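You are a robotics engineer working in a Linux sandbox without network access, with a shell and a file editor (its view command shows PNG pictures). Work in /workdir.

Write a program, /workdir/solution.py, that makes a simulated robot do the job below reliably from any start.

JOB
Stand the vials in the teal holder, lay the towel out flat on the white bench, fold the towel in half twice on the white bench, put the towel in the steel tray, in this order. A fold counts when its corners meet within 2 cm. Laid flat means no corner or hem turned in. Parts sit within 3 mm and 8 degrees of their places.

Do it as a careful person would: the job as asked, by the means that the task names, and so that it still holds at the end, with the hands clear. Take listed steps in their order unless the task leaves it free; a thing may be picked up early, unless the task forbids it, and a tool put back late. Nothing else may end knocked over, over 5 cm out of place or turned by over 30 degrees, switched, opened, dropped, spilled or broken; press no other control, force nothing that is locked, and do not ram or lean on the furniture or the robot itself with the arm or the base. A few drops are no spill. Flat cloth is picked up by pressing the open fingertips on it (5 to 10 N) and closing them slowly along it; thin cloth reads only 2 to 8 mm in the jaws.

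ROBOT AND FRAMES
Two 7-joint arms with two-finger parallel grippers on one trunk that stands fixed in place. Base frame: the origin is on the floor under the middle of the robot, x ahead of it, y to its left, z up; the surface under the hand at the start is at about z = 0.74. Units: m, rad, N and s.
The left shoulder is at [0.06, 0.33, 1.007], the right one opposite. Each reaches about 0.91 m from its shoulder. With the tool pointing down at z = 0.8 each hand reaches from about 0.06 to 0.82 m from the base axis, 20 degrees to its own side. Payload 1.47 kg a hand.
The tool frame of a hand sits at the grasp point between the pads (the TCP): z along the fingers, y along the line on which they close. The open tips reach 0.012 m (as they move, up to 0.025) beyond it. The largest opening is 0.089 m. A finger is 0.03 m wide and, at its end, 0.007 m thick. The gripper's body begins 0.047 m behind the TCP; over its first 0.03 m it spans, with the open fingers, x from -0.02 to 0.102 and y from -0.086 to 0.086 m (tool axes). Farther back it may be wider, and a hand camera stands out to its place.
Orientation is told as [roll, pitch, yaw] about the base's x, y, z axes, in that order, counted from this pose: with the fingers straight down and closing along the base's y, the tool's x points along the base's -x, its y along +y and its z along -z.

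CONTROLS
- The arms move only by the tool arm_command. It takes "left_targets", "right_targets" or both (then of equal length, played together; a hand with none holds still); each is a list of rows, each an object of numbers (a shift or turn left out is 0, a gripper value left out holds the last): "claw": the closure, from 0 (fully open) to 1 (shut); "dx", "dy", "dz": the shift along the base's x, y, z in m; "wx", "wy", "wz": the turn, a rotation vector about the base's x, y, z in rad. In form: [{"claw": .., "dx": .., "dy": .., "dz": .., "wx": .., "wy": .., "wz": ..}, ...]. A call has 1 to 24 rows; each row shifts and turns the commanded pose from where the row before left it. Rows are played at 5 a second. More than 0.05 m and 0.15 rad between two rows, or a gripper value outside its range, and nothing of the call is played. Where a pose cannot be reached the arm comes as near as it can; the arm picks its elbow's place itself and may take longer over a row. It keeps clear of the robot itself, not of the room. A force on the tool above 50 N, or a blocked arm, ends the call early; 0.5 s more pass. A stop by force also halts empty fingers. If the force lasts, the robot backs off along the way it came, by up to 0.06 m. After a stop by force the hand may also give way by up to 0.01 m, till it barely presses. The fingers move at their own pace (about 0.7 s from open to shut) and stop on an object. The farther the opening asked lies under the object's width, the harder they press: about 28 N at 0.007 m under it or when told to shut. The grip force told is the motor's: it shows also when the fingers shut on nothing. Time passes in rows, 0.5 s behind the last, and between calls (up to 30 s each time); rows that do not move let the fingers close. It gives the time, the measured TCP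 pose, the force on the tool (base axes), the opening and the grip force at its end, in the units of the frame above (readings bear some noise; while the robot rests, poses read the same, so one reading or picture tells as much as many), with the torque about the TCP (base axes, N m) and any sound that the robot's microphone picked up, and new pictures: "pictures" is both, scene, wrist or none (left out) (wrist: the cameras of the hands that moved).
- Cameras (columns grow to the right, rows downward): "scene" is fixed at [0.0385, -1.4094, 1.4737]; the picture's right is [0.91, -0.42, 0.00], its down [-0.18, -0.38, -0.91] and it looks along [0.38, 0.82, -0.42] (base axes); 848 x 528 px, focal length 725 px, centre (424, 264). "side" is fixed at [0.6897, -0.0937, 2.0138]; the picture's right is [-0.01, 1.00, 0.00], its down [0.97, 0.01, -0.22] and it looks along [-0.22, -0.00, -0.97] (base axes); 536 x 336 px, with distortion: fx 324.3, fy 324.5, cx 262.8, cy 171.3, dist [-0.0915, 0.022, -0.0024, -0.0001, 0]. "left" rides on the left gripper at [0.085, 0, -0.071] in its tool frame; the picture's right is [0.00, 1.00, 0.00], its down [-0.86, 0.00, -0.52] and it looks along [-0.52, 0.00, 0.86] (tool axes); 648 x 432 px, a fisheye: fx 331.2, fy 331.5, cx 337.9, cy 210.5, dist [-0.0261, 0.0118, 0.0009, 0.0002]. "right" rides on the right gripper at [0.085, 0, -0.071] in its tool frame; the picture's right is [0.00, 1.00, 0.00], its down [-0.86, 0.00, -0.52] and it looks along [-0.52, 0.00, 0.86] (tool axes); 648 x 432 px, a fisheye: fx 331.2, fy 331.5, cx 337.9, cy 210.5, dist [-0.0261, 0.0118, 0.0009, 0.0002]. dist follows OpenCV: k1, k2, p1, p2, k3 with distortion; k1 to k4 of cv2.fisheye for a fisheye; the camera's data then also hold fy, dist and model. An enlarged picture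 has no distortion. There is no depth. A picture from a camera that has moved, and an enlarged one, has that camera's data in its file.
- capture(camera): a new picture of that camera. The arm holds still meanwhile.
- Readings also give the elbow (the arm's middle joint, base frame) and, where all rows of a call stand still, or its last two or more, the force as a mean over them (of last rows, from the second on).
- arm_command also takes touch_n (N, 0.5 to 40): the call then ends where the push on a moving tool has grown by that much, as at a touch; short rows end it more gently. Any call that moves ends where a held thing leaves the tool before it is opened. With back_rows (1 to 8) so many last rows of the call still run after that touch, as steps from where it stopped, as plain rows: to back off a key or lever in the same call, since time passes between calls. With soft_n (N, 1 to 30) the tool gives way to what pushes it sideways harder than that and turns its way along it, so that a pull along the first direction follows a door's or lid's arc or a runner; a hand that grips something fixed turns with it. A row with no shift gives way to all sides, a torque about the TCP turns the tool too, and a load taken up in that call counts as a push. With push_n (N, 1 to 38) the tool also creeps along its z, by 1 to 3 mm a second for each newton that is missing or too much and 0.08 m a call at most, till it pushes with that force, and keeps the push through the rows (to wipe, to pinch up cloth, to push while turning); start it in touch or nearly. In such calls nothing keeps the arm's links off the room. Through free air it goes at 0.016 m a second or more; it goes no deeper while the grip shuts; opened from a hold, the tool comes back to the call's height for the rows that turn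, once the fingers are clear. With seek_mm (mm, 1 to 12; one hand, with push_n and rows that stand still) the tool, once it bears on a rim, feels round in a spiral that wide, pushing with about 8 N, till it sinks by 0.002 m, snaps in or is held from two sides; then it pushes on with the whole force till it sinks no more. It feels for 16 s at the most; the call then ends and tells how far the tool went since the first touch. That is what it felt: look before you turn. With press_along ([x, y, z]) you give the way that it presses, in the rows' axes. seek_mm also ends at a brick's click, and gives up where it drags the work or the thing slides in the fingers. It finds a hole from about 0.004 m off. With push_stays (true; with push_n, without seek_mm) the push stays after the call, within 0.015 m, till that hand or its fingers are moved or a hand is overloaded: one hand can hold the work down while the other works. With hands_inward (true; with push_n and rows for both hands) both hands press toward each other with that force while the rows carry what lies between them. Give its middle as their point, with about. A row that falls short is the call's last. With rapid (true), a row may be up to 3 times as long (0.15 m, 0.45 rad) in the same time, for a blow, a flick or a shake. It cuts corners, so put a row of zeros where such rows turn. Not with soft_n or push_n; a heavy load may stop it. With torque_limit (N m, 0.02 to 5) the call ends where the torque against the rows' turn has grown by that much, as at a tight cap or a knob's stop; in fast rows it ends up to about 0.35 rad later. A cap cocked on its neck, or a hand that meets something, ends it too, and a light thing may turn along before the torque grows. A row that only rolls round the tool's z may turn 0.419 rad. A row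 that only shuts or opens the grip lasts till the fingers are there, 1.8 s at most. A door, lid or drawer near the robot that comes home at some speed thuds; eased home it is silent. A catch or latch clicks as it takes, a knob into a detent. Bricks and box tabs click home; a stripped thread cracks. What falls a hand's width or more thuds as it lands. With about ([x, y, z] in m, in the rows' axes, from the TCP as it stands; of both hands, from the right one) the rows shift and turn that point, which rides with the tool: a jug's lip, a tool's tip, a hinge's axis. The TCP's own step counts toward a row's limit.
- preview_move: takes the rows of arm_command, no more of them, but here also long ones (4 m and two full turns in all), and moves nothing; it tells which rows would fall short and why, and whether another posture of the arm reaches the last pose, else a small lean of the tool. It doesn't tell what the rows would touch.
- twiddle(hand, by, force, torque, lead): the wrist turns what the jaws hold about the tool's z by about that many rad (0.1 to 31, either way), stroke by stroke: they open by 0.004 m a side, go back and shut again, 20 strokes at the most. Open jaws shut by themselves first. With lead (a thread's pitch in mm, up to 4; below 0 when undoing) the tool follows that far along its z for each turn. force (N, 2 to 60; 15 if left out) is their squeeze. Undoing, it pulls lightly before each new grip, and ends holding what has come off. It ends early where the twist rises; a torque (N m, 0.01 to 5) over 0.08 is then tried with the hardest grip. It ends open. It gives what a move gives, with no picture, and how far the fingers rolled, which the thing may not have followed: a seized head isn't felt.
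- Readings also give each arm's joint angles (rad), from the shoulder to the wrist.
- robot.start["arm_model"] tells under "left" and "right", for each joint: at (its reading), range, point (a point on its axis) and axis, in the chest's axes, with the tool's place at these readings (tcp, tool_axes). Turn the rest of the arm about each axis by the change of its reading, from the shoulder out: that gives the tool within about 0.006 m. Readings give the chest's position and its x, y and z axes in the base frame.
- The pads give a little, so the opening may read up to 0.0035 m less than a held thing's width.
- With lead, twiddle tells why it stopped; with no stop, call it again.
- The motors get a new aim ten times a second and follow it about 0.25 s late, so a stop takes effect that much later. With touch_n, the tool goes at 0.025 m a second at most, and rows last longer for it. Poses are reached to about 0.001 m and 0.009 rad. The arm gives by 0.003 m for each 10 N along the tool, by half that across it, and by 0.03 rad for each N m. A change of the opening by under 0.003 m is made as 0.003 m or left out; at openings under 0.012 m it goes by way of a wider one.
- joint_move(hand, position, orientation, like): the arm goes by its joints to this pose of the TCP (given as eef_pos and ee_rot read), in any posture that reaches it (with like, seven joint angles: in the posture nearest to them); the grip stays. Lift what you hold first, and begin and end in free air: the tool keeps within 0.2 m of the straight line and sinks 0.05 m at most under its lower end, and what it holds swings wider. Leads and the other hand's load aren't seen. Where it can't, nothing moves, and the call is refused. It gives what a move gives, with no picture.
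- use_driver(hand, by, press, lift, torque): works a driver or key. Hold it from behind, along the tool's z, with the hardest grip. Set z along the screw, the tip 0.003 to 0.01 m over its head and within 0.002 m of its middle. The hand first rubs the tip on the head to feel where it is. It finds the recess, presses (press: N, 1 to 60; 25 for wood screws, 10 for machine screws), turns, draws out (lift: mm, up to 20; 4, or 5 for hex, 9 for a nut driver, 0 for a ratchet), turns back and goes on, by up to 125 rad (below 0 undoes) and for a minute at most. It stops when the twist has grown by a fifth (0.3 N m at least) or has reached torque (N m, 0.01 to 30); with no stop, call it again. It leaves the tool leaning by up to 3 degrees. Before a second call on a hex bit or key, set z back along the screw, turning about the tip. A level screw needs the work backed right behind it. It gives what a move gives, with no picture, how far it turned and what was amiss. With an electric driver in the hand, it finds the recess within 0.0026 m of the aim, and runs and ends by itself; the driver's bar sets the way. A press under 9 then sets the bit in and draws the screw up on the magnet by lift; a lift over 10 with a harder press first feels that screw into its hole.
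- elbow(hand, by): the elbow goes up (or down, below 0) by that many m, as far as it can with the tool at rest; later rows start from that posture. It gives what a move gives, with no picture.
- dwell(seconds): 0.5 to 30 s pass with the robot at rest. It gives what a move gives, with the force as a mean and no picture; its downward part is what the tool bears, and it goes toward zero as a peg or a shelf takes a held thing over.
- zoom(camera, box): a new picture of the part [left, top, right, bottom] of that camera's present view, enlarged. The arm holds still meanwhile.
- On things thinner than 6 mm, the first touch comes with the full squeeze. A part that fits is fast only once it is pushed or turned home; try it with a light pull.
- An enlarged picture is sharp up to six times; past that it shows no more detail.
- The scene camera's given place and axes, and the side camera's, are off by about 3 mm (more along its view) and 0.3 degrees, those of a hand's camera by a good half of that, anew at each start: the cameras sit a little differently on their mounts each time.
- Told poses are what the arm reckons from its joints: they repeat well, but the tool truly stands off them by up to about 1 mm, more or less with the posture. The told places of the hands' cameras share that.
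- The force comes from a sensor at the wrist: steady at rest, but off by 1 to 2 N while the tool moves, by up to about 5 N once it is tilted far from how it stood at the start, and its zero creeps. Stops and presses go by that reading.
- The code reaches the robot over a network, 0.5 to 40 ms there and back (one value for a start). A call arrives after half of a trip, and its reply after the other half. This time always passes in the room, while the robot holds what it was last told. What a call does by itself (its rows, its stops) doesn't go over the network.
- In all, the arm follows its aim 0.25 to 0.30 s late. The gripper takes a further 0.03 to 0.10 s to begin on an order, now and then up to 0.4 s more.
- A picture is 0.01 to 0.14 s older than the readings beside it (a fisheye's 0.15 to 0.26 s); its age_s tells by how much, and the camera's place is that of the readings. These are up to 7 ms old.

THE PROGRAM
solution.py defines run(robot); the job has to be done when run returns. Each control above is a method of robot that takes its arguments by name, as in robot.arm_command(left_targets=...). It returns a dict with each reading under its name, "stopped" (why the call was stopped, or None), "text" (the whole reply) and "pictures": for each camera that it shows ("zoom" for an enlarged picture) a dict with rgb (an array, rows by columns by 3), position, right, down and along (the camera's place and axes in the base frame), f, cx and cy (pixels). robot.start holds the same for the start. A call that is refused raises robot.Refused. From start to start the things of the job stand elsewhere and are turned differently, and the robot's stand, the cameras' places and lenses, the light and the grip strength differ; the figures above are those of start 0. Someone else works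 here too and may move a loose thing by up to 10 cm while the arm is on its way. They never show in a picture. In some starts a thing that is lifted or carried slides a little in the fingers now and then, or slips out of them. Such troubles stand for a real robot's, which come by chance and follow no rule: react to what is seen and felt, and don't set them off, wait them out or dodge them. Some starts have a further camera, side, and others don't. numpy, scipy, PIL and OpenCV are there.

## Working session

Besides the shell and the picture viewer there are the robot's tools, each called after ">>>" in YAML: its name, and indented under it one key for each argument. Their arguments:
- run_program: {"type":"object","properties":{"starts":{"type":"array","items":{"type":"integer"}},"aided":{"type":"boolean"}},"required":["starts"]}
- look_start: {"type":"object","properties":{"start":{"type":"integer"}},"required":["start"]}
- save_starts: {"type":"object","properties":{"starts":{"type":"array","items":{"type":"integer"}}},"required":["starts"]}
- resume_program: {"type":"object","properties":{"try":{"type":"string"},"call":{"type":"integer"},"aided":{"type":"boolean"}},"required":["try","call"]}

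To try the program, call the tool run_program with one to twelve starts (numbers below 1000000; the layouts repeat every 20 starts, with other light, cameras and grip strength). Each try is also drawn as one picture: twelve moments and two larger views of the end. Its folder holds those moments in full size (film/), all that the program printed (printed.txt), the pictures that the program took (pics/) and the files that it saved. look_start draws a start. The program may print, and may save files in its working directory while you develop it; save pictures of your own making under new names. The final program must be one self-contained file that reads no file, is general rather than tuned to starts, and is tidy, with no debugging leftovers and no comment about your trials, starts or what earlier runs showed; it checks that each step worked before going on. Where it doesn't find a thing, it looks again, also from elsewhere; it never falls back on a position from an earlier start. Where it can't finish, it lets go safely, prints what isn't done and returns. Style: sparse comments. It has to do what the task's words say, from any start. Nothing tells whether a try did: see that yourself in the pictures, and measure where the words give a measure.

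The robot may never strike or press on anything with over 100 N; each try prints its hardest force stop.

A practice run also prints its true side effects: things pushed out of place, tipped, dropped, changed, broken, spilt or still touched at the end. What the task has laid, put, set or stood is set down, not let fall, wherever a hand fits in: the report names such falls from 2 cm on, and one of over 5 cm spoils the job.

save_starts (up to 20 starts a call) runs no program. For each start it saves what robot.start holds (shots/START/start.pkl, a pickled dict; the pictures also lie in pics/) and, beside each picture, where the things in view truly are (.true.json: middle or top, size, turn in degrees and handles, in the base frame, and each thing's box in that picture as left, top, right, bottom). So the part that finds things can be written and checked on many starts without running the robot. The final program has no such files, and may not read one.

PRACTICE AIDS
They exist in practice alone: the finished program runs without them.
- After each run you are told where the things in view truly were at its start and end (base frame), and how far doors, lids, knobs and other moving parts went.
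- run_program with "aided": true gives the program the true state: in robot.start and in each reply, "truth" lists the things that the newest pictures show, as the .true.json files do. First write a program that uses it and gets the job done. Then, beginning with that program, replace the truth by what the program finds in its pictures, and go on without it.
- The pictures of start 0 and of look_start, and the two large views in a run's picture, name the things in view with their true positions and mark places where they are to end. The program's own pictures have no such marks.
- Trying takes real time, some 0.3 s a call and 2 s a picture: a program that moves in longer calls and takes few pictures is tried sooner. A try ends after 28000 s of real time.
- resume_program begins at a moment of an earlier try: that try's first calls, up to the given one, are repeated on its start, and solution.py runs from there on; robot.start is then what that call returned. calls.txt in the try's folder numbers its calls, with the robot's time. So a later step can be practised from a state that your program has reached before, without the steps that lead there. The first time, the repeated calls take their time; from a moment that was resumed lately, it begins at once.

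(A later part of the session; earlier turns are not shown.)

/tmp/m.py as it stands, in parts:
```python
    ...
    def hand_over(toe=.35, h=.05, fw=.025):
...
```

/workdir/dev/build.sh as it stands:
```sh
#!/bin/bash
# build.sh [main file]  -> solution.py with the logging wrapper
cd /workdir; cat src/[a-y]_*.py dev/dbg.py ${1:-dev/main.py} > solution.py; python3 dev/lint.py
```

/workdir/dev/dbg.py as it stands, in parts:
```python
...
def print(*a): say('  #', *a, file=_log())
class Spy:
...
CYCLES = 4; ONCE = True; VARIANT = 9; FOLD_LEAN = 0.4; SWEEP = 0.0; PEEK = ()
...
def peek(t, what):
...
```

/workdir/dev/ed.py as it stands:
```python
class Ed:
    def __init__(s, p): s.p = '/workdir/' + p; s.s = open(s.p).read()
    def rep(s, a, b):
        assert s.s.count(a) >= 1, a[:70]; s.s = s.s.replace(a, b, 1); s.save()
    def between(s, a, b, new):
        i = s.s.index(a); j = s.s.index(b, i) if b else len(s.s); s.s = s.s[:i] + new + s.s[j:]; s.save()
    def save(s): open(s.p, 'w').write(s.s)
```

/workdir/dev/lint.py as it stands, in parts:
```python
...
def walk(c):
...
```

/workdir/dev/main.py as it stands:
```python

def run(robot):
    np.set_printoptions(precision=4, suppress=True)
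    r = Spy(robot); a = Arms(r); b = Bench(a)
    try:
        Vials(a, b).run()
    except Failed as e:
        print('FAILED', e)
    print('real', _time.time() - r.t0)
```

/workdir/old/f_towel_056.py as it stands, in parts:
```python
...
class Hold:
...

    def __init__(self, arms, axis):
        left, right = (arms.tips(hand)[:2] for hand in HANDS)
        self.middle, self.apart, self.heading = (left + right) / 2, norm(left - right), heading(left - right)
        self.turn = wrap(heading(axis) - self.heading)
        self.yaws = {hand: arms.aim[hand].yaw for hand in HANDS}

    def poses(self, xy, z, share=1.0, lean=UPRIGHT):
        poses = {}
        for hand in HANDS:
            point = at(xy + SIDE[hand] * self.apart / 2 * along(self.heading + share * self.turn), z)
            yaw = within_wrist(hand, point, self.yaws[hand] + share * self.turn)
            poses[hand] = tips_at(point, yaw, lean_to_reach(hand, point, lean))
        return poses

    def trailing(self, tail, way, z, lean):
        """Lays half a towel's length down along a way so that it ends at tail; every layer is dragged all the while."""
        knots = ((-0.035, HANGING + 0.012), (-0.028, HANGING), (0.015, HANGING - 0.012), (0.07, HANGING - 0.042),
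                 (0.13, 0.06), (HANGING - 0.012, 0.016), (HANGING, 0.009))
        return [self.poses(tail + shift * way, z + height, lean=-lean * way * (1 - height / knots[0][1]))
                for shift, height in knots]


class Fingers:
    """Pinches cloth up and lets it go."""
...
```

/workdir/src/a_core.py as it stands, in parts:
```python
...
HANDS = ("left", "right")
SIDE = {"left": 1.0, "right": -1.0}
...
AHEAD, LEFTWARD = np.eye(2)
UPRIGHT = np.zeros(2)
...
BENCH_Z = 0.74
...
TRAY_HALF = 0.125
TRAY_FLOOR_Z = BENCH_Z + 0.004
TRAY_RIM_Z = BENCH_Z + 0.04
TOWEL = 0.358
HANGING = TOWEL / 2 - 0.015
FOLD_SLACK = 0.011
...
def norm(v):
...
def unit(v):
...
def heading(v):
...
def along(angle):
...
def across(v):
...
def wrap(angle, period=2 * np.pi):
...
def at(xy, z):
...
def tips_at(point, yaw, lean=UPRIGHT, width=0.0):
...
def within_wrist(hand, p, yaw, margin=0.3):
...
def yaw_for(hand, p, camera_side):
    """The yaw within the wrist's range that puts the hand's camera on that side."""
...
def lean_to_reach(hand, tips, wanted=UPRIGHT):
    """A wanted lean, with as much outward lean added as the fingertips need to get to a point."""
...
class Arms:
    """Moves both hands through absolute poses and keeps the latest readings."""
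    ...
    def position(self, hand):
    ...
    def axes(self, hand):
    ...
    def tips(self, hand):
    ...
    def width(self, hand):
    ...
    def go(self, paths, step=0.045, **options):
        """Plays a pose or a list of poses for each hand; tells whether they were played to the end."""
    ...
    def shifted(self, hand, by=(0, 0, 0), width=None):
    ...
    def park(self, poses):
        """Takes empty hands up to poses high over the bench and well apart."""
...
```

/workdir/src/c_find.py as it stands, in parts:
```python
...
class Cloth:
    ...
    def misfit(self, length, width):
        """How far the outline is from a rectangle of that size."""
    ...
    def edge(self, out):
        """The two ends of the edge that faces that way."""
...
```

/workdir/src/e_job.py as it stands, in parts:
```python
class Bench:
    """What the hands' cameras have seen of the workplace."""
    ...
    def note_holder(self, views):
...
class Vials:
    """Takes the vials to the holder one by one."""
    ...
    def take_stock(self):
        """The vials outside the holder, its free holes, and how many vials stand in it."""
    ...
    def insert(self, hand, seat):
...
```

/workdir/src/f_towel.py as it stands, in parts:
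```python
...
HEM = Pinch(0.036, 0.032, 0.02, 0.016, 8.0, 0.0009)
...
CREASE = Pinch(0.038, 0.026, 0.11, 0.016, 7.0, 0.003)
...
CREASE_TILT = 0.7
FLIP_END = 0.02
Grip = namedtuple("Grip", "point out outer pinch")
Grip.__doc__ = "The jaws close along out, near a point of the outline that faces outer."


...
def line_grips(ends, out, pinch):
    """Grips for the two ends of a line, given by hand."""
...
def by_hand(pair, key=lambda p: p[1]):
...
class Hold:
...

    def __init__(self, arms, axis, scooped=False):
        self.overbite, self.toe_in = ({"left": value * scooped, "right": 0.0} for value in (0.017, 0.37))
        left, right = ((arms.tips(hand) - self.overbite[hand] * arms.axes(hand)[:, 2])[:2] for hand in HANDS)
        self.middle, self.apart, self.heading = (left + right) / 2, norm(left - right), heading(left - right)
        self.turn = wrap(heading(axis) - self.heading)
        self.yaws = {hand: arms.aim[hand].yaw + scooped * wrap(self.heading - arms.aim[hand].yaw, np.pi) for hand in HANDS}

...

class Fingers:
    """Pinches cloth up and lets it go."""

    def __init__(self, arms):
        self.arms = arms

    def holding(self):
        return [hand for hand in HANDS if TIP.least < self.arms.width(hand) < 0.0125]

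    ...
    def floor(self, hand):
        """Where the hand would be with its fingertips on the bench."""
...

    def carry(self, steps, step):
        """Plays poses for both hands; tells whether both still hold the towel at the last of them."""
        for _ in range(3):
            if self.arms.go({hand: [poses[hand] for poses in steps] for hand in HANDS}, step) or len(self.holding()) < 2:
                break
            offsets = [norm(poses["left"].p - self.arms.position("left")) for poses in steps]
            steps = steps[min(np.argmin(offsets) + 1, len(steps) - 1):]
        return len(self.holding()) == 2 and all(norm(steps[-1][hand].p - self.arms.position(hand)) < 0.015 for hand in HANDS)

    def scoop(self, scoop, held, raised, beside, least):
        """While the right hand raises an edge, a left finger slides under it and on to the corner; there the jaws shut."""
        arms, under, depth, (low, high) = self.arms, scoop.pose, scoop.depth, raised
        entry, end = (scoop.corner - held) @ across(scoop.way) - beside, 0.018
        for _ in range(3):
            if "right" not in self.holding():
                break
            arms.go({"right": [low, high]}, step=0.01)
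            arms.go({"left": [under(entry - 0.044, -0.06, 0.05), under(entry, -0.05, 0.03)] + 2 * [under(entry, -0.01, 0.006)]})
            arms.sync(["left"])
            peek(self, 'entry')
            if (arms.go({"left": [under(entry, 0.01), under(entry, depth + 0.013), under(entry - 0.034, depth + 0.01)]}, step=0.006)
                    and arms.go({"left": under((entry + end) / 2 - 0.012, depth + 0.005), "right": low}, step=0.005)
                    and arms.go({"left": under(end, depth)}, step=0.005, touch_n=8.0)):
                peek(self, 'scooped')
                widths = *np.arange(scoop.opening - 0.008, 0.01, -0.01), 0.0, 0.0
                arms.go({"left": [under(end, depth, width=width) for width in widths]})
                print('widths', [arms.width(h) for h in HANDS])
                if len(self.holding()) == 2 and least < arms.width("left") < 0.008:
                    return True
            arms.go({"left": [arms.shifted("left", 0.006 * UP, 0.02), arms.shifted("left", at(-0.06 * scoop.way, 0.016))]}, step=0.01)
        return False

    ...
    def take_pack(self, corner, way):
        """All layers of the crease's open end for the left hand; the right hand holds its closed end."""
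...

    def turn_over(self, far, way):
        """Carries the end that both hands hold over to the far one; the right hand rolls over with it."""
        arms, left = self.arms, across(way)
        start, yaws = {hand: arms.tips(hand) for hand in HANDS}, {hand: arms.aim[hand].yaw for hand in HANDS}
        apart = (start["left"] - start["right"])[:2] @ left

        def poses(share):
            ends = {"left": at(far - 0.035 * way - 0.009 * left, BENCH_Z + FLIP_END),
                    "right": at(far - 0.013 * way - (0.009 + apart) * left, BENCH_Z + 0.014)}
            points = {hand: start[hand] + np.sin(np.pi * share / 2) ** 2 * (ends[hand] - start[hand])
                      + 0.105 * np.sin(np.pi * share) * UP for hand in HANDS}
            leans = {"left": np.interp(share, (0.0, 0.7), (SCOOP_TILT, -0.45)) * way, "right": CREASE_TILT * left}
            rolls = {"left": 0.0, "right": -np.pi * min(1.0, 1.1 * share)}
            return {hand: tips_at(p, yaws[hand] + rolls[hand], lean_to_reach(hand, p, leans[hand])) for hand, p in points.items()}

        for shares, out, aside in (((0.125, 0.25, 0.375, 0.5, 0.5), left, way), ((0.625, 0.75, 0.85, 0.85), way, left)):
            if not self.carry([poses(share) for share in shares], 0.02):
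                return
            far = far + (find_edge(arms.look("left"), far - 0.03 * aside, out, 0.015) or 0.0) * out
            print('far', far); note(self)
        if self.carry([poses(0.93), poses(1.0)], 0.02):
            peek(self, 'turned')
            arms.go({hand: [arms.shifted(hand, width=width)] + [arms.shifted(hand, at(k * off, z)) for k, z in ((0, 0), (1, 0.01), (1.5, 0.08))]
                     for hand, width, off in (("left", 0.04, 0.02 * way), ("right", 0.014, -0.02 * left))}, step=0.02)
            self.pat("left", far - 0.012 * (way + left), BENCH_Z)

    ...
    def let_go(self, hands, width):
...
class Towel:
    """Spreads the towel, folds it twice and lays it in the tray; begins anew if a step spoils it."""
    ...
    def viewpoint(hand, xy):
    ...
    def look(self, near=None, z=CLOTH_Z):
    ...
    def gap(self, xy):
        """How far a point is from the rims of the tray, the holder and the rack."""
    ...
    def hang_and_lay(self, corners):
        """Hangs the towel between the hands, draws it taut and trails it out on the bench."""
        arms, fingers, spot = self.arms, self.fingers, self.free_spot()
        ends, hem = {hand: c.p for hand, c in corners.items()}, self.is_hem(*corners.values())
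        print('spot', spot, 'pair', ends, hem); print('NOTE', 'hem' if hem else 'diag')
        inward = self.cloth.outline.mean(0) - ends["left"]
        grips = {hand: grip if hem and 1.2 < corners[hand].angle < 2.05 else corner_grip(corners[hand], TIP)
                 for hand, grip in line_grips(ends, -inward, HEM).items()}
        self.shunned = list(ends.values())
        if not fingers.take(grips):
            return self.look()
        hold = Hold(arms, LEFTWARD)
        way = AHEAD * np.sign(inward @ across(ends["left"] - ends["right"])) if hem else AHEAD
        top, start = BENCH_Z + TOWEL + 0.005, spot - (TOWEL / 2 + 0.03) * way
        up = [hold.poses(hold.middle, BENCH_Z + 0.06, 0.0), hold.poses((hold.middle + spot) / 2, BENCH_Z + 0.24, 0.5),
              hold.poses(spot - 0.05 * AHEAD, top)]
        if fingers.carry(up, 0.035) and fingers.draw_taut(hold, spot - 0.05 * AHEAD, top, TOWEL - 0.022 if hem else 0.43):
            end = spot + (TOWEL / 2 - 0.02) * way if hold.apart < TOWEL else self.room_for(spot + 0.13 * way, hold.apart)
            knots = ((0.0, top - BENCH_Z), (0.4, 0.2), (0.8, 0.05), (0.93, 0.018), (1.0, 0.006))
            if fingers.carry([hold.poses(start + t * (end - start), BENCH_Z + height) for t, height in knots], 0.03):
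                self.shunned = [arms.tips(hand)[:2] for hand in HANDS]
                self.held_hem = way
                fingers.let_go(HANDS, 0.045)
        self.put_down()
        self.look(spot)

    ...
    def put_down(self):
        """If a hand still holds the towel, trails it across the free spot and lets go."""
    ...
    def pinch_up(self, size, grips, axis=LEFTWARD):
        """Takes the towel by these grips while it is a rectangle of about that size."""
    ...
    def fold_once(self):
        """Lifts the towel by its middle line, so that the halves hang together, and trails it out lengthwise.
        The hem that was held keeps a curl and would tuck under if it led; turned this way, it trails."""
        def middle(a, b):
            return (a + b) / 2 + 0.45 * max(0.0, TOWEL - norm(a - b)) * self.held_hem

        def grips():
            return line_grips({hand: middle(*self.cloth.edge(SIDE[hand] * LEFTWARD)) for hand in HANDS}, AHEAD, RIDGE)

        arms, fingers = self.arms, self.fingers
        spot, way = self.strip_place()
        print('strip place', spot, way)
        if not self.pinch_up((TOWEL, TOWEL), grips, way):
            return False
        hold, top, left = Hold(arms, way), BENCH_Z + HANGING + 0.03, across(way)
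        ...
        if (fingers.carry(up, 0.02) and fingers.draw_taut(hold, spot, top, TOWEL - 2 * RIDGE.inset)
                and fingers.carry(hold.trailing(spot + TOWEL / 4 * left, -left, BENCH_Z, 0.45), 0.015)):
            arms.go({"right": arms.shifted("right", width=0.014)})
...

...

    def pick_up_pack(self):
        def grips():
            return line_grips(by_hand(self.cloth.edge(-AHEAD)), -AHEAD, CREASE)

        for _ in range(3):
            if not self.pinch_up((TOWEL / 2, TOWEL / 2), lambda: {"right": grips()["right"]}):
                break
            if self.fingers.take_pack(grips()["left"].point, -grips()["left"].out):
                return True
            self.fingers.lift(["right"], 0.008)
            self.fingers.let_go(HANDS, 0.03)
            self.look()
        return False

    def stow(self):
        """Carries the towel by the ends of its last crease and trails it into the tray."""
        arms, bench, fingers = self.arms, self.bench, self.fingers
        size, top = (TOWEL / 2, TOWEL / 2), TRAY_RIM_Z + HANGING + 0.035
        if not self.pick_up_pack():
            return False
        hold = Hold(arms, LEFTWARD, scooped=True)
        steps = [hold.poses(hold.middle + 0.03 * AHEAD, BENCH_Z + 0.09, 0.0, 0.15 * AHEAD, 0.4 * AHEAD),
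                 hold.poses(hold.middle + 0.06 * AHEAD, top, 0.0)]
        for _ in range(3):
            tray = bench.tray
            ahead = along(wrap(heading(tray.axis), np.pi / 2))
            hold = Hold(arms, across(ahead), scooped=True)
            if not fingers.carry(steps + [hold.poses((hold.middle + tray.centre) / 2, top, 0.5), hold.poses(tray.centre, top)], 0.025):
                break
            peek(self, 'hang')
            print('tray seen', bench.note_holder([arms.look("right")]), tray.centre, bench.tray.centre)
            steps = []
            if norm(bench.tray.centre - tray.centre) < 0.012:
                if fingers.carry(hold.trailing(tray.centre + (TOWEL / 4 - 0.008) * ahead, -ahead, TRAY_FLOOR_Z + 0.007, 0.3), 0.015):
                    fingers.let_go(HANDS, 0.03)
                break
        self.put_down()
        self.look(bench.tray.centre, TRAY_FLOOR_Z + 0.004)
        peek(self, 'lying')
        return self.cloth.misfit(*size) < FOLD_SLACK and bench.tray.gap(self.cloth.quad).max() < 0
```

View /workdir/view/s.png

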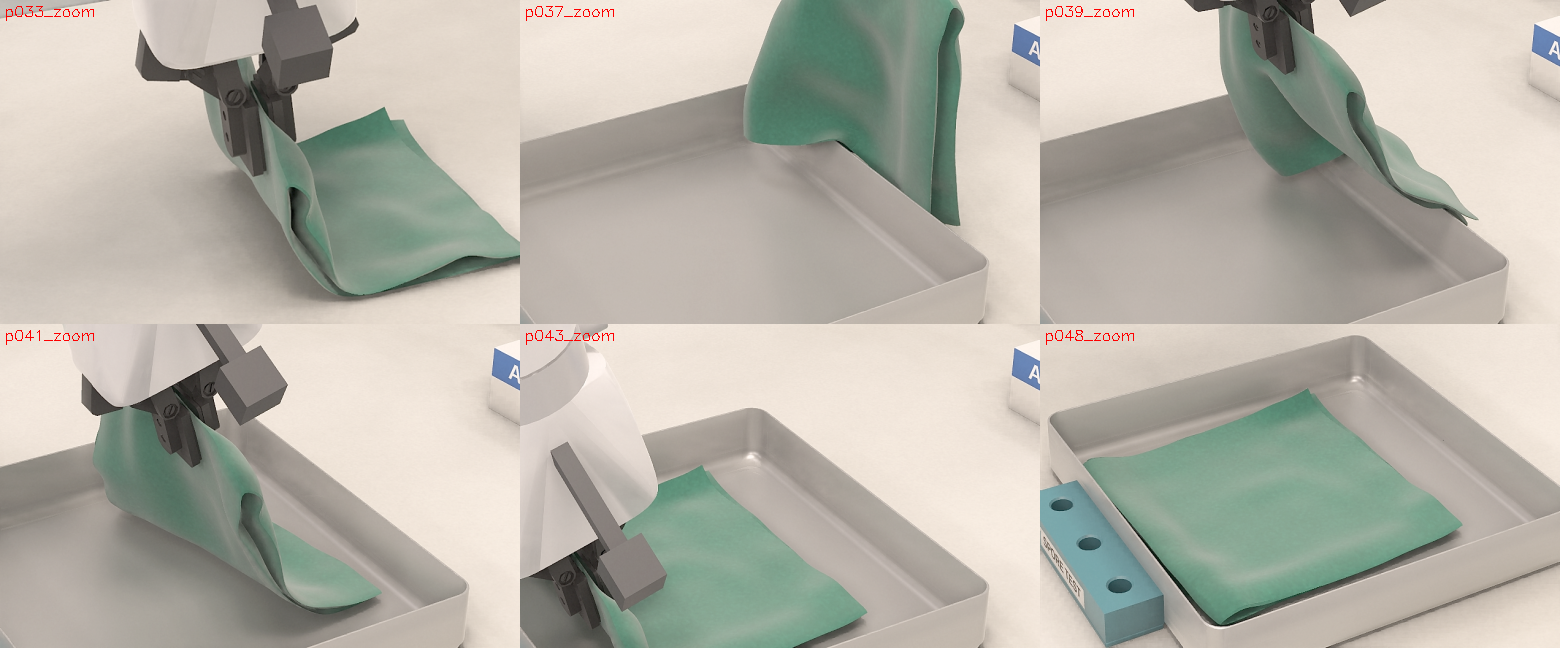

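```bash
cd /workdir; python3 - <<'E'
import sys; sys.path.insert(0,'dev')
from ed import Ed
e=Ed('src/f_towel.py')
e.between('    def __init__(self, arms, axis, scooped','class Fingers','''    def __init__(self, arms, axis):
        left, right = (arms.tips(hand)[:2] for hand in HANDS)
        self.middle, self.apart, self.heading = (left + right) / 2, norm(left - right), heading(left - right)
        self.turn = wrap(heading(axis) - self.heading)
        self.yaws = {hand: arms.aim[hand].yaw for hand in HANDS}

    def poses(self, xy, z, share=1.0, lean=UPRIGHT):
        poses = {}
        for hand in HANDS:
            point = at(xy + SIDE[hand] * self.apart / 2 * along(self.heading + share * self.turn), z)
            yaw = within_wrist(hand, point, self.yaws[hand] + share * self.turn)
            poses[hand] = tips_at(point, yaw, lean_to_reach(hand, point, lean))
        return poses

    def trailing(self, tail, way):
        """Lays half a towel's length down along a way from tail on; every layer is dragged all the while."""
        top = HANGING + 0.012
        knots = ((-0.035, top), (-0.028, HANGING), (0.015, HANGING - 0.012), (0.07, HANGING - 0.042),
                 (0.13, 0.06), (HANGING - 0.012, 0.016), (HANGING, 0.009))
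        return [self.poses(tail + shift * way, BENCH_Z + height, lean=0.45 * (height / top - 1) * way) for shift, height in knots]


''')
e.rep('-left, BENCH_Z, 0.45), 0.015','-left), 0.015')
e.rep('''    def turn_over(self''','''    def hand_over(self):
        """Both hands stand the stiff crease up; the right one slides to its middle and takes it alone."""
        arms, held = self.arms, self.arms.tips("right")[:2]
        left = unit((arms.tips("left") - 0.017 * arms.axes("left")[:, 2])[:2] - held)
        way, apart = -across(left), (arms.tips("left")[:2] - held) @ left

        def on_crease(hand, shift, height, tilt, width=None):
            point = at(held + 0.025 * way + shift * left, BENCH_Z + height)
            return tips_at(point, yaw_for(hand, point, SIDE[hand] * left), 0.1 * way + tilt * left)._replace(width=width)

        if not self.carry([{"left": on_crease("left", apart - 0.002, 0.05, -0.35), "right": on_crease("right", 0.0, 0.063, 0.1)}], 0.01):
            return False
        for height in (0.05, 0.04):
            arms.go({"right": arms.shifted("right", width=0.05)})
            arms.go({"right": [on_crease("right", apart - 0.07, height, 0.1, width) for width in (0.05, 0.05, 0.03, 0.015, 0.0, 0.0)]}, step=0.01)
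            print('handed', [arms.width(h) for h in HANDS])
            if "right" in self.holding() and arms.width("right") > CREASE.least:
                self.let_go(["left"], 0.04)
                return True
        return False

    def turn_over(self''')
e.between('    def pick_up_pack',None,'''    def pick_up_pack(self):
        """Ends with the middle of the last crease in the right hand."""
        def grips():
            return line_grips(by_hand(self.cloth.edge(-AHEAD)), -AHEAD, CREASE)

        arms, fingers = self.arms, self.fingers
        for _ in range(3):
            if not self.pinch_up((TOWEL / 2, TOWEL / 2), lambda: {"right": grips()["right"]}):
                break
            corner, way = grips()["left"].point, -grips()["left"].out
            if fingers.take_pack(corner, way) and fingers.hand_over():
                return True
            if fingers.holding():
                back = {hand: at(((corner - arms.tips(hand)[:2]) @ way + 0.01) * way, 0.012) for hand in fingers.holding()}
                arms.go({hand: arms.aim[hand]._replace(p=fingers.floor(hand) + by) for hand, by in back.items()}, step=0.01)
            fingers.let_go(HANDS, 0.03)
            self.look()
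        return False

    def stow(self):
        """Draws the towel into the tray over the far rim, which brushes its flaring layers together."""
        def held(xy, z, tilt=0.0):
            return tips_at(at(xy, z), yaw_for("right", xy, -across(way)), tilt * way + 0.1 * across(way))

        arms, bench, fingers = self.arms, self.bench, self.fingers
        if not self.pick_up_pack():
            return False
        start, way = arms.tips("right")[:2], -across(along(arms.aim["right"].yaw))
        arms.park({"left": self.viewpoint("left", start + [-0.1, 0.2])})
        path = [held(start + 0.04 * way, BENCH_Z + 0.11), held(start + 0.07 * way, TRAY_RIM_Z + OVER_THE_RIM[0][1])]
        for _ in range(3):
            tray = bench.tray
            way = along(wrap(heading(tray.axis), np.pi / 2))
            rim = tray.centre + TRAY_HALF * way - 0.008 * across(way)
            ready, *draw = (held(rim + shift * way, TRAY_RIM_Z + height, np.clip(-3 * shift, 0.0, 0.3)) for shift, height in OVER_THE_RIM)
            if not fingers.carry([{"right": pose} for pose in path + [ready]], 0.025):
                break
            arms.go({"left": self.viewpoint("left", tray.centre + [-0.1, 0.35])})
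            print('tray seen', bench.note_holder([arms.look("left")]), tray.centre, bench.tray.centre)
            peek(self, 'hang')
            path = []
            if norm(bench.tray.centre - tray.centre) < 0.012:
                if fingers.carry([{"right": pose} for pose in draw], 0.012):
                    fingers.let_go(["right"], 0.03)
                break
        self.put_down()
        self.look(bench.tray.centre, TRAY_FLOOR_Z + 0.004)
        peek(self, 'lying')
        return self.cloth.misfit(TOWEL / 2, TOWEL / 2) < FOLD_SLACK and bench.tray.gap(self.cloth.quad).max() < 0
''')
e.between('    def carry(self','    def scoop(self','''    def carry(self, steps, step):
        """Plays poses, given by hand; tells whether these hands still hold the towel at the last of them."""
        arms, hands = self.arms, list(steps[0])
        for _ in range(3):
            if arms.go({hand: [poses[hand] for poses in steps] for hand in hands}, step) or self.holding() != hands:
                break
            offsets = [norm(poses[hands[0]].p - arms.position(hands[0])) for poses in steps]
            steps = steps[min(np.argmin(offsets) + 1, len(steps) - 1):]
        return self.holding() == hands and all(norm(steps[-1][hand].p - arms.position(hand)) < 0.015 for hand in hands)

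''')
e.rep('''FLIP_END = 0.02
''','''FLIP_END = 0.02
OVER_THE_RIM = ((0.06, 0.185), (0.06, 0.128), (0.0, 0.125), (-0.04, 0.117), (-0.075, 0.095), (-0.11, 0.06),
                (-0.145, 0.015), (-0.166, -0.016), (-0.173, -0.024))
''')
E
cat > dev/main_towel.py <<'E'

def run(robot):
    global TIP, HEM, PEEK, VARIANT, FOLD_SLACK, CYCLES, ONCE
    PEEK = ('lying',); CYCLES = 4; ONCE = True
    np.set_printoptions(precision=4, suppress=True, legacy='1.25')
    h = int(np.asarray(robot.start['pictures']['scene']['rgb'], np.int64).sum())
    VARIANT = h % 3; FOLD_SLACK = 0.02
    TIP = TIP._replace(inset=(.016, .032, .046)[VARIANT])
    r = Spy(robot); a = Arms(r); b = Bench(a); r.limit = 2000
    print('VARIANT', VARIANT)
    fold, once = Towel.fold_again, Towel.fold_once
    def fold_again(self):
        global PEEK
        PEEK = ('scooped', 'turned', 'lying'); return fold(self)
    def fold_once(self):
        peek(self, 'lying'); return once(self)
    Towel.fold_again, Towel.fold_once = fold_again, fold_once
    try:
        v = Vials(a, b); v.take_stock()
        Towel(a, b).run()
        print('DONE')
    except Failed as e:
        print('FAILED', e)
    except Exception:
        import traceback; print('FAILED crash', traceback.format_exc())
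    print('real', _time.time() - r.t0)
E
dev/build.sh dev/main_towel.py; python3 dev/mock.py 2>&1 | tail -5; for d in runs/056_start36[0124]; do grep -E 'NOTE|TRUE|cloth|middle|==' $d/log.txt | head -16 | cut -c1-190; echo; done
```

```text
UNKNOWN attr LOOKOUTS
0 None done 107
11 None done 107
4 None done 107
19 10 done 134
1 60 done 190
  # cloth share 0.225 whole 1 ragged 0.029 sides [0.164 0.126 0.218 0.17 ] missing [0.008 0.001 0.006 0.007] quad [[0.497, 0.323], [0.393, 0.197], [0.433, 0.078], [0.614, 0.2]]
  #   TRUE n8 open 0.24 top 0.813 [[0.473, 0.168, 0.741], [0.423, 0.067, 0.75], [0.546, 0.221, 0.741], [0.496, 0.336, 0.741]] d [90, 113, 125, 170, 197, 279]
  # == spread
  # NOTE diag
  # cloth share 0.549 whole 1 ragged 0.064 sides [0.412 0.112 0.479 0.126] missing [0.02  0.052 0.129 0.001] quad [[0.362, -0.005], [0.688, -0.257], [0.643, -0.36], [0.455, 0.08]]
  #   TRUE n30 open 0.55 top 0.774 [[0.378, 0.004, 0.742], [0.637, -0.233, 0.747], [0.433, 0.011, 0.741], [0.635, 0.237, 0.741]] d [55, 303, 318, 347, 351, 470]
  # NOTE hem
  # cloth share 0.946 whole 1 ragged 0.002 sides [0.355 0.342 0.354 0.342] missing [0.003 0.003 0.001 0.003] quad [[0.331, 0.179], [0.331, -0.175], [0.673, -0.176], [0.673, 0.178]]
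  #   TRUE n51 open 0.95 top 0.756 [[0.329, -0.176, 0.741], [0.67, -0.177, 0.745], [0.672, 0.18, 0.741], [0.336, 0.181, 0.741]] d [336, 341, 357, 357, 490, 494]
  # == fold_once
  # middle [-0.009500000000000001, -0.0030000000000000027] 0.0005000000000000004
  # middle [-0.003500000000000003, -0.0050000000000000044] -0.0005000000000000004
  #   TRUE n70 open 0.51 top 0.754 [[0.31, 0.098, 0.743], [0.308, 0.096, 0.741], [0.665, 0.098, 0.741], [0.668, 0.099, 0.742]] d [3, 3, 355, 357, 358, 360]
  # == fold_again
  #   TRUE n87 open 0.50 top 0.776 [[0.315, 0.09, 0.765], [0.317, 0.093, 0.762], [0.66, 0.1, 0.741], [0.662, 0.101, 0.742]] d [2, 5, 344, 346, 346, 348]
  #   TRUE n90 open 0.30 top 0.881 [[0.488, 0.09, 0.881], [0.487, 0.094, 0.878], [0.658, 0.1, 0.741], [0.66, 0.101, 0.742]] d [2, 5, 219, 220, 220, 221]

  # cloth share 0.232 whole 1 ragged 0.027 sides [0.168 0.132 0.224 0.178] missing [0.007 0.002 0.003 0.01 ] quad [[0.495, 0.427], [0.389, 0.297], [0.427, 0.17], [0.613, 0.294]]
  #   TRUE n9 open 0.24 top 0.813 [[0.473, 0.268, 0.741], [0.423, 0.167, 0.75], [0.546, 0.321, 0.741], [0.496, 0.436, 0.741]] d [90, 113, 125, 170, 197, 279]
  # == spread
  # NOTE diag
  # cloth share 0.575 whole 1 ragged 0.013 sides [0.154 0.38  0.016 0.411] missing [0.002 0.012 0.032 0.044] quad [[0.487, 0.133], [0.375, 0.029], [0.651, -0.232], [0.644, -0.247]]
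  #   TRUE n30 open 0.57 top 0.773 [[0.384, 0.028, 0.741], [0.636, -0.201, 0.75], [0.462, 0.025, 0.741], [0.641, 0.265, 0.741]] d [78, 285, 299, 341, 350, 466]
  # NOTE hem
  # cloth share 0.942 whole 1 ragged 0.005 sides [0.358 0.336 0.358 0.339] missing [0.004 0.003 0.003 0.001] quad [[0.327, 0.222], [0.337, -0.136], [0.673, -0.137], [0.666, 0.22]]
  #   TRUE n51 open 0.95 top 0.755 [[0.32, -0.134, 0.745], [0.667, -0.135, 0.746], [0.672, 0.22, 0.741], [0.333, 0.22, 0.741]] d [339, 347, 354, 355, 487, 499]
  # NOTE hem
  # cloth share 0.976 whole 1 ragged 0.003 sides [0.361 0.35  0.36  0.346] missing [0.007 0.003 0.005 0.004] quad [[0.333, 0.236], [0.327, -0.126], [0.676, -0.139], [0.679, 0.221]]
  #   TRUE n69 open 0.99 top 0.750 [[0.322, -0.123, 0.745], [0.673, -0.133, 0.746], [0.685, 0.219, 0.741], [0.339, 0.234, 0.741]] d [346, 351, 352, 357, 496, 499]
  # == fold_once
  # middle [-0.007500000000000003, -0.012500000000000004] 0.0
  # middle [-0.010000000000000002, 0.0024999999999999953] -0.005500000000000001
  #   TRUE n88 open 0.53 top 0.754 [[0.314, 0.127, 0.741], [0.304, 0.097, 0.741], [0.654, 0.111, 0.741], [0.671, 0.113, 0.741]] d [17, 32, 340, 350, 357, 367]

  # cloth share 0.226 whole 1 ragged 0.029 sides [0.168 0.126 0.224 0.176] missing [0.008 0.006 0.002 0.013] quad [[0.494, 0.425], [0.387, 0.295], [0.425, 0.175], [0.614, 0.295]]
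  #   TRUE n8 open 0.24 top 0.813 [[0.473, 0.268, 0.741], [0.423, 0.167, 0.75], [0.546, 0.321, 0.741], [0.496, 0.436, 0.741]] d [90, 113, 125, 170, 197, 279]
  # == spread
  # NOTE diag
  # cloth share 0.576 whole 1 ragged 0.019 sides [0.195 0.39  0.026 0.402] missing [0.003 0.011 0.045 0.037] quad [[0.511, 0.171], [0.368, 0.037], [0.659, -0.223], [0.669, -0.199]]
  #   TRUE n28 open 0.58 top 0.774 [[0.377, 0.036, 0.742], [0.63, -0.19, 0.754], [0.464, 0.061, 0.741], [0.635, 0.274, 0.744]] d [91, 273, 301, 339, 351, 464]
  # NOTE hem
  # cloth share 0.961 whole 1 ragged 0.004 sides [0.357 0.354 0.351 0.345] missing [0.008 0.008 0.006 0.001] quad [[0.316, 0.218], [0.318, -0.139], [0.672, -0.134], [0.662, 0.217]]
  #   TRUE n48 open 0.98 top 0.757 [[0.322, -0.139, 0.741], [0.661, -0.136, 0.757], [0.667, 0.218, 0.741], [0.322, 0.217, 0.741]] d [339, 345, 354, 356, 490, 496]
  # == fold_once
  # middle [-0.015500000000000003, -0.0005000000000000004] 0.0005000000000000004
  # middle [0.003499999999999996, -0.006000000000000002] 0.0024999999999999953
  #   TRUE n67 open 0.50 top 0.754 [[0.31, 0.095, 0.742], [0.309, 0.094, 0.741], [0.665, 0.098, 0.741], [0.667, 0.097, 0.742]] d [2, 2, 355, 356, 357, 358]
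  # == fold_again
  #   TRUE n84 open 0.50 top 0.776 [[0.315, 0.09, 0.764], [0.317, 0.092, 0.761], [0.66, 0.1, 0.741], [0.662, 0.098, 0.742]] d [3, 4, 344, 346, 346, 348]
  #   TRUE n87 open 0.30 top 0.880 [[0.487, 0.089, 0.88], [0.486, 0.091, 0.877], [0.655, 0.101, 0.741], [0.656, 0.099, 0.742]] d [2, 4, 217, 217, 218, 218]

  # cloth share 0.226 whole 1 ragged 0.029 sides [0.157 0.132 0.216 0.176] missing [0.008 0.001 0.006 0.009] quad [[0.597, 0.328], [0.498, 0.206], [0.534, 0.079], [0.715, 0.197]]
  #   TRUE n10 open 0.24 top 0.813 [[0.573, 0.168, 0.741], [0.523, 0.067, 0.75], [0.646, 0.221, 0.741], [0.596, 0.336, 0.741]] d [90, 113, 125, 170, 197, 279]
  # == spread
  # NOTE diag
  # cloth share 0.527 whole 0 ragged 0.037 sides [0.203 0.249 0.386 0.245] missing [0.063 0.023 0.013 0.02 ] quad [[0.424, 0.155], [0.412, -0.047], [0.641, -0.145], [0.654, 0.241]]
  #   TRUE n31 open 0.54 top 0.778 [[0.379, 0.017, 0.742], [0.639, -0.201, 0.755], [0.442, 0.024, 0.741], [0.633, 0.256, 0.743]] d [63, 299, 301, 340, 349, 457]
  # cloth share 0.545 whole 1 ragged 0.074 sides [0.123 0.402 0.067 0.453] missing [0.001 0.016 0.06  0.117] quad [[0.46, 0.102], [0.369, 0.018], [0.666, -0.252], [0.64, -0.314]]
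  #   TRUE n34 open 0.54 top 0.778 [[0.379, 0.017, 0.742], [0.639, -0.201, 0.755], [0.442, 0.024, 0.741], [0.633, 0.256, 0.743]] d [63, 299, 301, 340, 349, 457]
  # NOTE hem
  # cloth share 0.967 whole 1 ragged 0.004 sides [0.358 0.344 0.359 0.352] missing [0.011 0.005 0.006 0.003] quad [[0.318, 0.103], [0.322, -0.254], [0.666, -0.262], [0.67, 0.097]]
  #   TRUE n55 open 0.98 top 0.758 [[0.321, -0.254, 0.746], [0.657, -0.26, 0.758], [0.673, 0.094, 0.741], [0.326, 0.095, 0.741]] d [336, 347, 349, 355, 486, 495]
  # NOTE hem
  # cloth share 0.980 whole 1 ragged 0.002 sides [0.362 0.352 0.359 0.347] missing [0.004 0.004 0.003 0.003] quad [[0.331, 0.098], [0.339, -0.264], [0.691, -0.256], [0.677, 0.102]]
  #   TRUE n73 open 0.99 top 0.753 [[0.338, -0.262, 0.745], [0.69, -0.252, 0.753], [0.681, 0.1, 0.741], [0.332, 0.094, 0.744]] d [349, 352, 352, 356, 498, 499]
  # == fold_once
  # middle [-0.0005000000000000004, -0.011500000000000003] -0.0005000000000000004
```

```bash
cd /workdir && for d in runs/056*; do echo $d; grep -B6 -A1 '# strip \[' $d/log.txt | grep -E ' R n|strip|TRUE' | tail -3 | sed 's/.* R n/R n/' | cut -c1-170; done
```

```text
runs/056_start360
R n1 [0.3241,-0.0755,0.7689] r[-0.43,-0.0,3.14] F[-0.6,-0.2,0.1] w0.0141 g0 j7 -0.50 
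  # strip [array([0.31 , 0.098]), array([0.6695, 0.0995]), array([ 0.6685, -0.079 ])]
  #   TRUE n70 open 0.51 top 0.754 [[0.31, 0.098, 0.743], [0.308, 0.096, 0.741], [0.665, 0.098, 0.741], [0.668, 0.099, 0.742]] d [3, 3, 355, 357, 358, 360]
runs/056_start361
R n1 [0.3209,-0.0602,0.769] r[-0.43,-0.0,3.14] F[0.7,0.0,0.4] w0.0144 g0 j7 -0.46 
  # strip [array([0.3  , 0.128]), array([0.668 , 0.1165]), array([ 0.6625, -0.0625])]
  #   TRUE n88 open 0.53 top 0.754 [[0.314, 0.127, 0.741], [0.304, 0.097, 0.741], [0.654, 0.111, 0.741], [0.671, 0.113, 0.741]] d [17, 32, 340, 350, 357, 367]
runs/056_start362
R n1 [0.3236,-0.0761,0.769] r[-0.43,-0.0,-3.14] F[0.0,0.4,-0.2] w0.0145 g0 j7 -0.50 
  # strip [array([0.3075, 0.0975]), array([0.6665, 0.099 ]), array([ 0.6645, -0.0765])]
  #   TRUE n67 open 0.50 top 0.754 [[0.31, 0.095, 0.742], [0.309, 0.094, 0.741], [0.665, 0.098, 0.741], [0.667, 0.097, 0.742]] d [2, 2, 355, 356, 357, 358]
runs/056_start364
R n1 [0.3251,-0.0751,0.7686] r[-0.43,0.0,-3.14] F[-0.6,-0.5,-0.2] w0.0145 g0 j7 -0.48 
  # strip [array([0.313 , 0.0995]), array([0.6705, 0.103 ]), array([ 0.6695, -0.074 ])]
  #   TRUE n93 open 0.51 top 0.754 [[0.314, 0.097, 0.748], [0.314, 0.096, 0.741], [0.666, 0.1, 0.743], [0.671, 0.1, 0.744]] d [5, 7, 352, 352, 357, 357]
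runs/056_start365
R n1 [0.3224,-0.075,0.7692] r[-0.44,-0.0,-3.14] F[-0.5,0.4,0.0] w0.0145 g0 j7 -0.50 
  # strip [array([0.3075, 0.103 ]), array([0.6675, 0.102 ]), array([ 0.6655, -0.0775])]
  #   TRUE n71 open 0.51 top 0.753 [[0.307, 0.098, 0.741], [0.307, 0.096, 0.741], [0.663, 0.098, 0.741], [0.666, 0.1, 0.742]] d [2, 4, 356, 356, 359, 359]
runs/056_start366
R n1 [0.3236,-0.0757,0.7679] r[-0.43,-0.0,-3.14] F[-0.1,0.1,-0.3] w0.0135 g0 j7 -0.48 
  # strip [array([0.3035, 0.0985]), array([0.6695, 0.116 ]), array([ 0.6655, -0.0705])]
  #   TRUE n89 open 0.52 top 0.754 [[0.301, 0.095, 0.742], [0.316, 0.096, 0.741], [0.671, 0.086, 0.746], [0.657, 0.115, 0.741]] d [15, 33, 342, 355, 357, 370]
runs/056_start367
R n1 [0.3232,-0.0714,0.7689] r[-0.43,-0.0,-3.14] F[-0.8,1.2,-0.8] w0.0144 g0 j7 -0.49 
  # strip [array([0.3055, 0.0995]), array([0.6685, 0.1015]), array([ 0.6655, -0.0765])]
  #   TRUE n69 open 0.50 top 0.759 [[0.31, 0.097, 0.748], [0.314, 0.08, 0.741], [0.667, 0.102, 0.741], [0.667, 0.099, 0.743]] d [4, 19, 354, 354, 357, 357]
runs/056_start371
runs/056_start375
runs/056_start379
R n1 [0.3267,-0.0329,0.7685] r[-0.43,-0.01,-3.12] F[0.4,0.3,-0.1] w0.0137 g0 j7 -0.37 
  # strip [array([0.3016, 0.139 ]), array([0.6626, 0.1413]), array([ 0.6693, -0.0211])]
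  #   TRUE n77 open 0.48 top 0.763 [[0.319, 0.137, 0.741], [0.304, 0.109, 0.741], [0.662, 0.124, 0.741], [0.667, 0.134, 0.744]] d [12, 32, 343, 348, 358, 364]
runs/056_start383
R n1 [0.3235,-0.0651,0.7692] r[-0.43,-0.0,-3.14] F[-0.4,0.2,-0.1] w0.0144 g0 j7 -0.47 
  # strip [array([0.3065, 0.112 ]), array([0.6645, 0.1135]), array([ 0.664, -0.065])]
  #   TRUE n68 open 0.51 top 0.754 [[0.308, 0.107, 0.749], [0.306, 0.104, 0.741], [0.663, 0.108, 0.741], [0.665, 0.11, 0.742]] d [3, 9, 355, 357, 357, 359]
runs/056_start388
R n1 [0.3229,-0.0753,0.7686] r[-0.43,0.0,-3.14] F[-0.5,-1.0,1.2] w0.0144 g0 j7 -0.50 
  # strip [array([0.306 , 0.0975]), array([0.668 , 0.0965]), array([ 0.666, -0.079])]
  #   TRUE n88 open 0.51 top 0.756 [[0.309, 0.098, 0.742], [0.308, 0.097, 0.741], [0.661, 0.096, 0.749], [0.665, 0.094, 0.752]] d [2, 5, 352, 353, 356, 357]
```

```bash
cd /workdir && python3 - <<'E'
import sys; sys.path.insert(0,'dev')
from ed import Ed
e=Ed('src/f_towel.py')
e.rep('''                self.held_hem = way
''','''                self.held_hem = (self.held_hem + way) / 2 if self.cloth.share > 0.85 else way
''')
E
dev/build.sh dev/main_towel.py
```

```text
UNKNOWN attr LOOKOUTS
```

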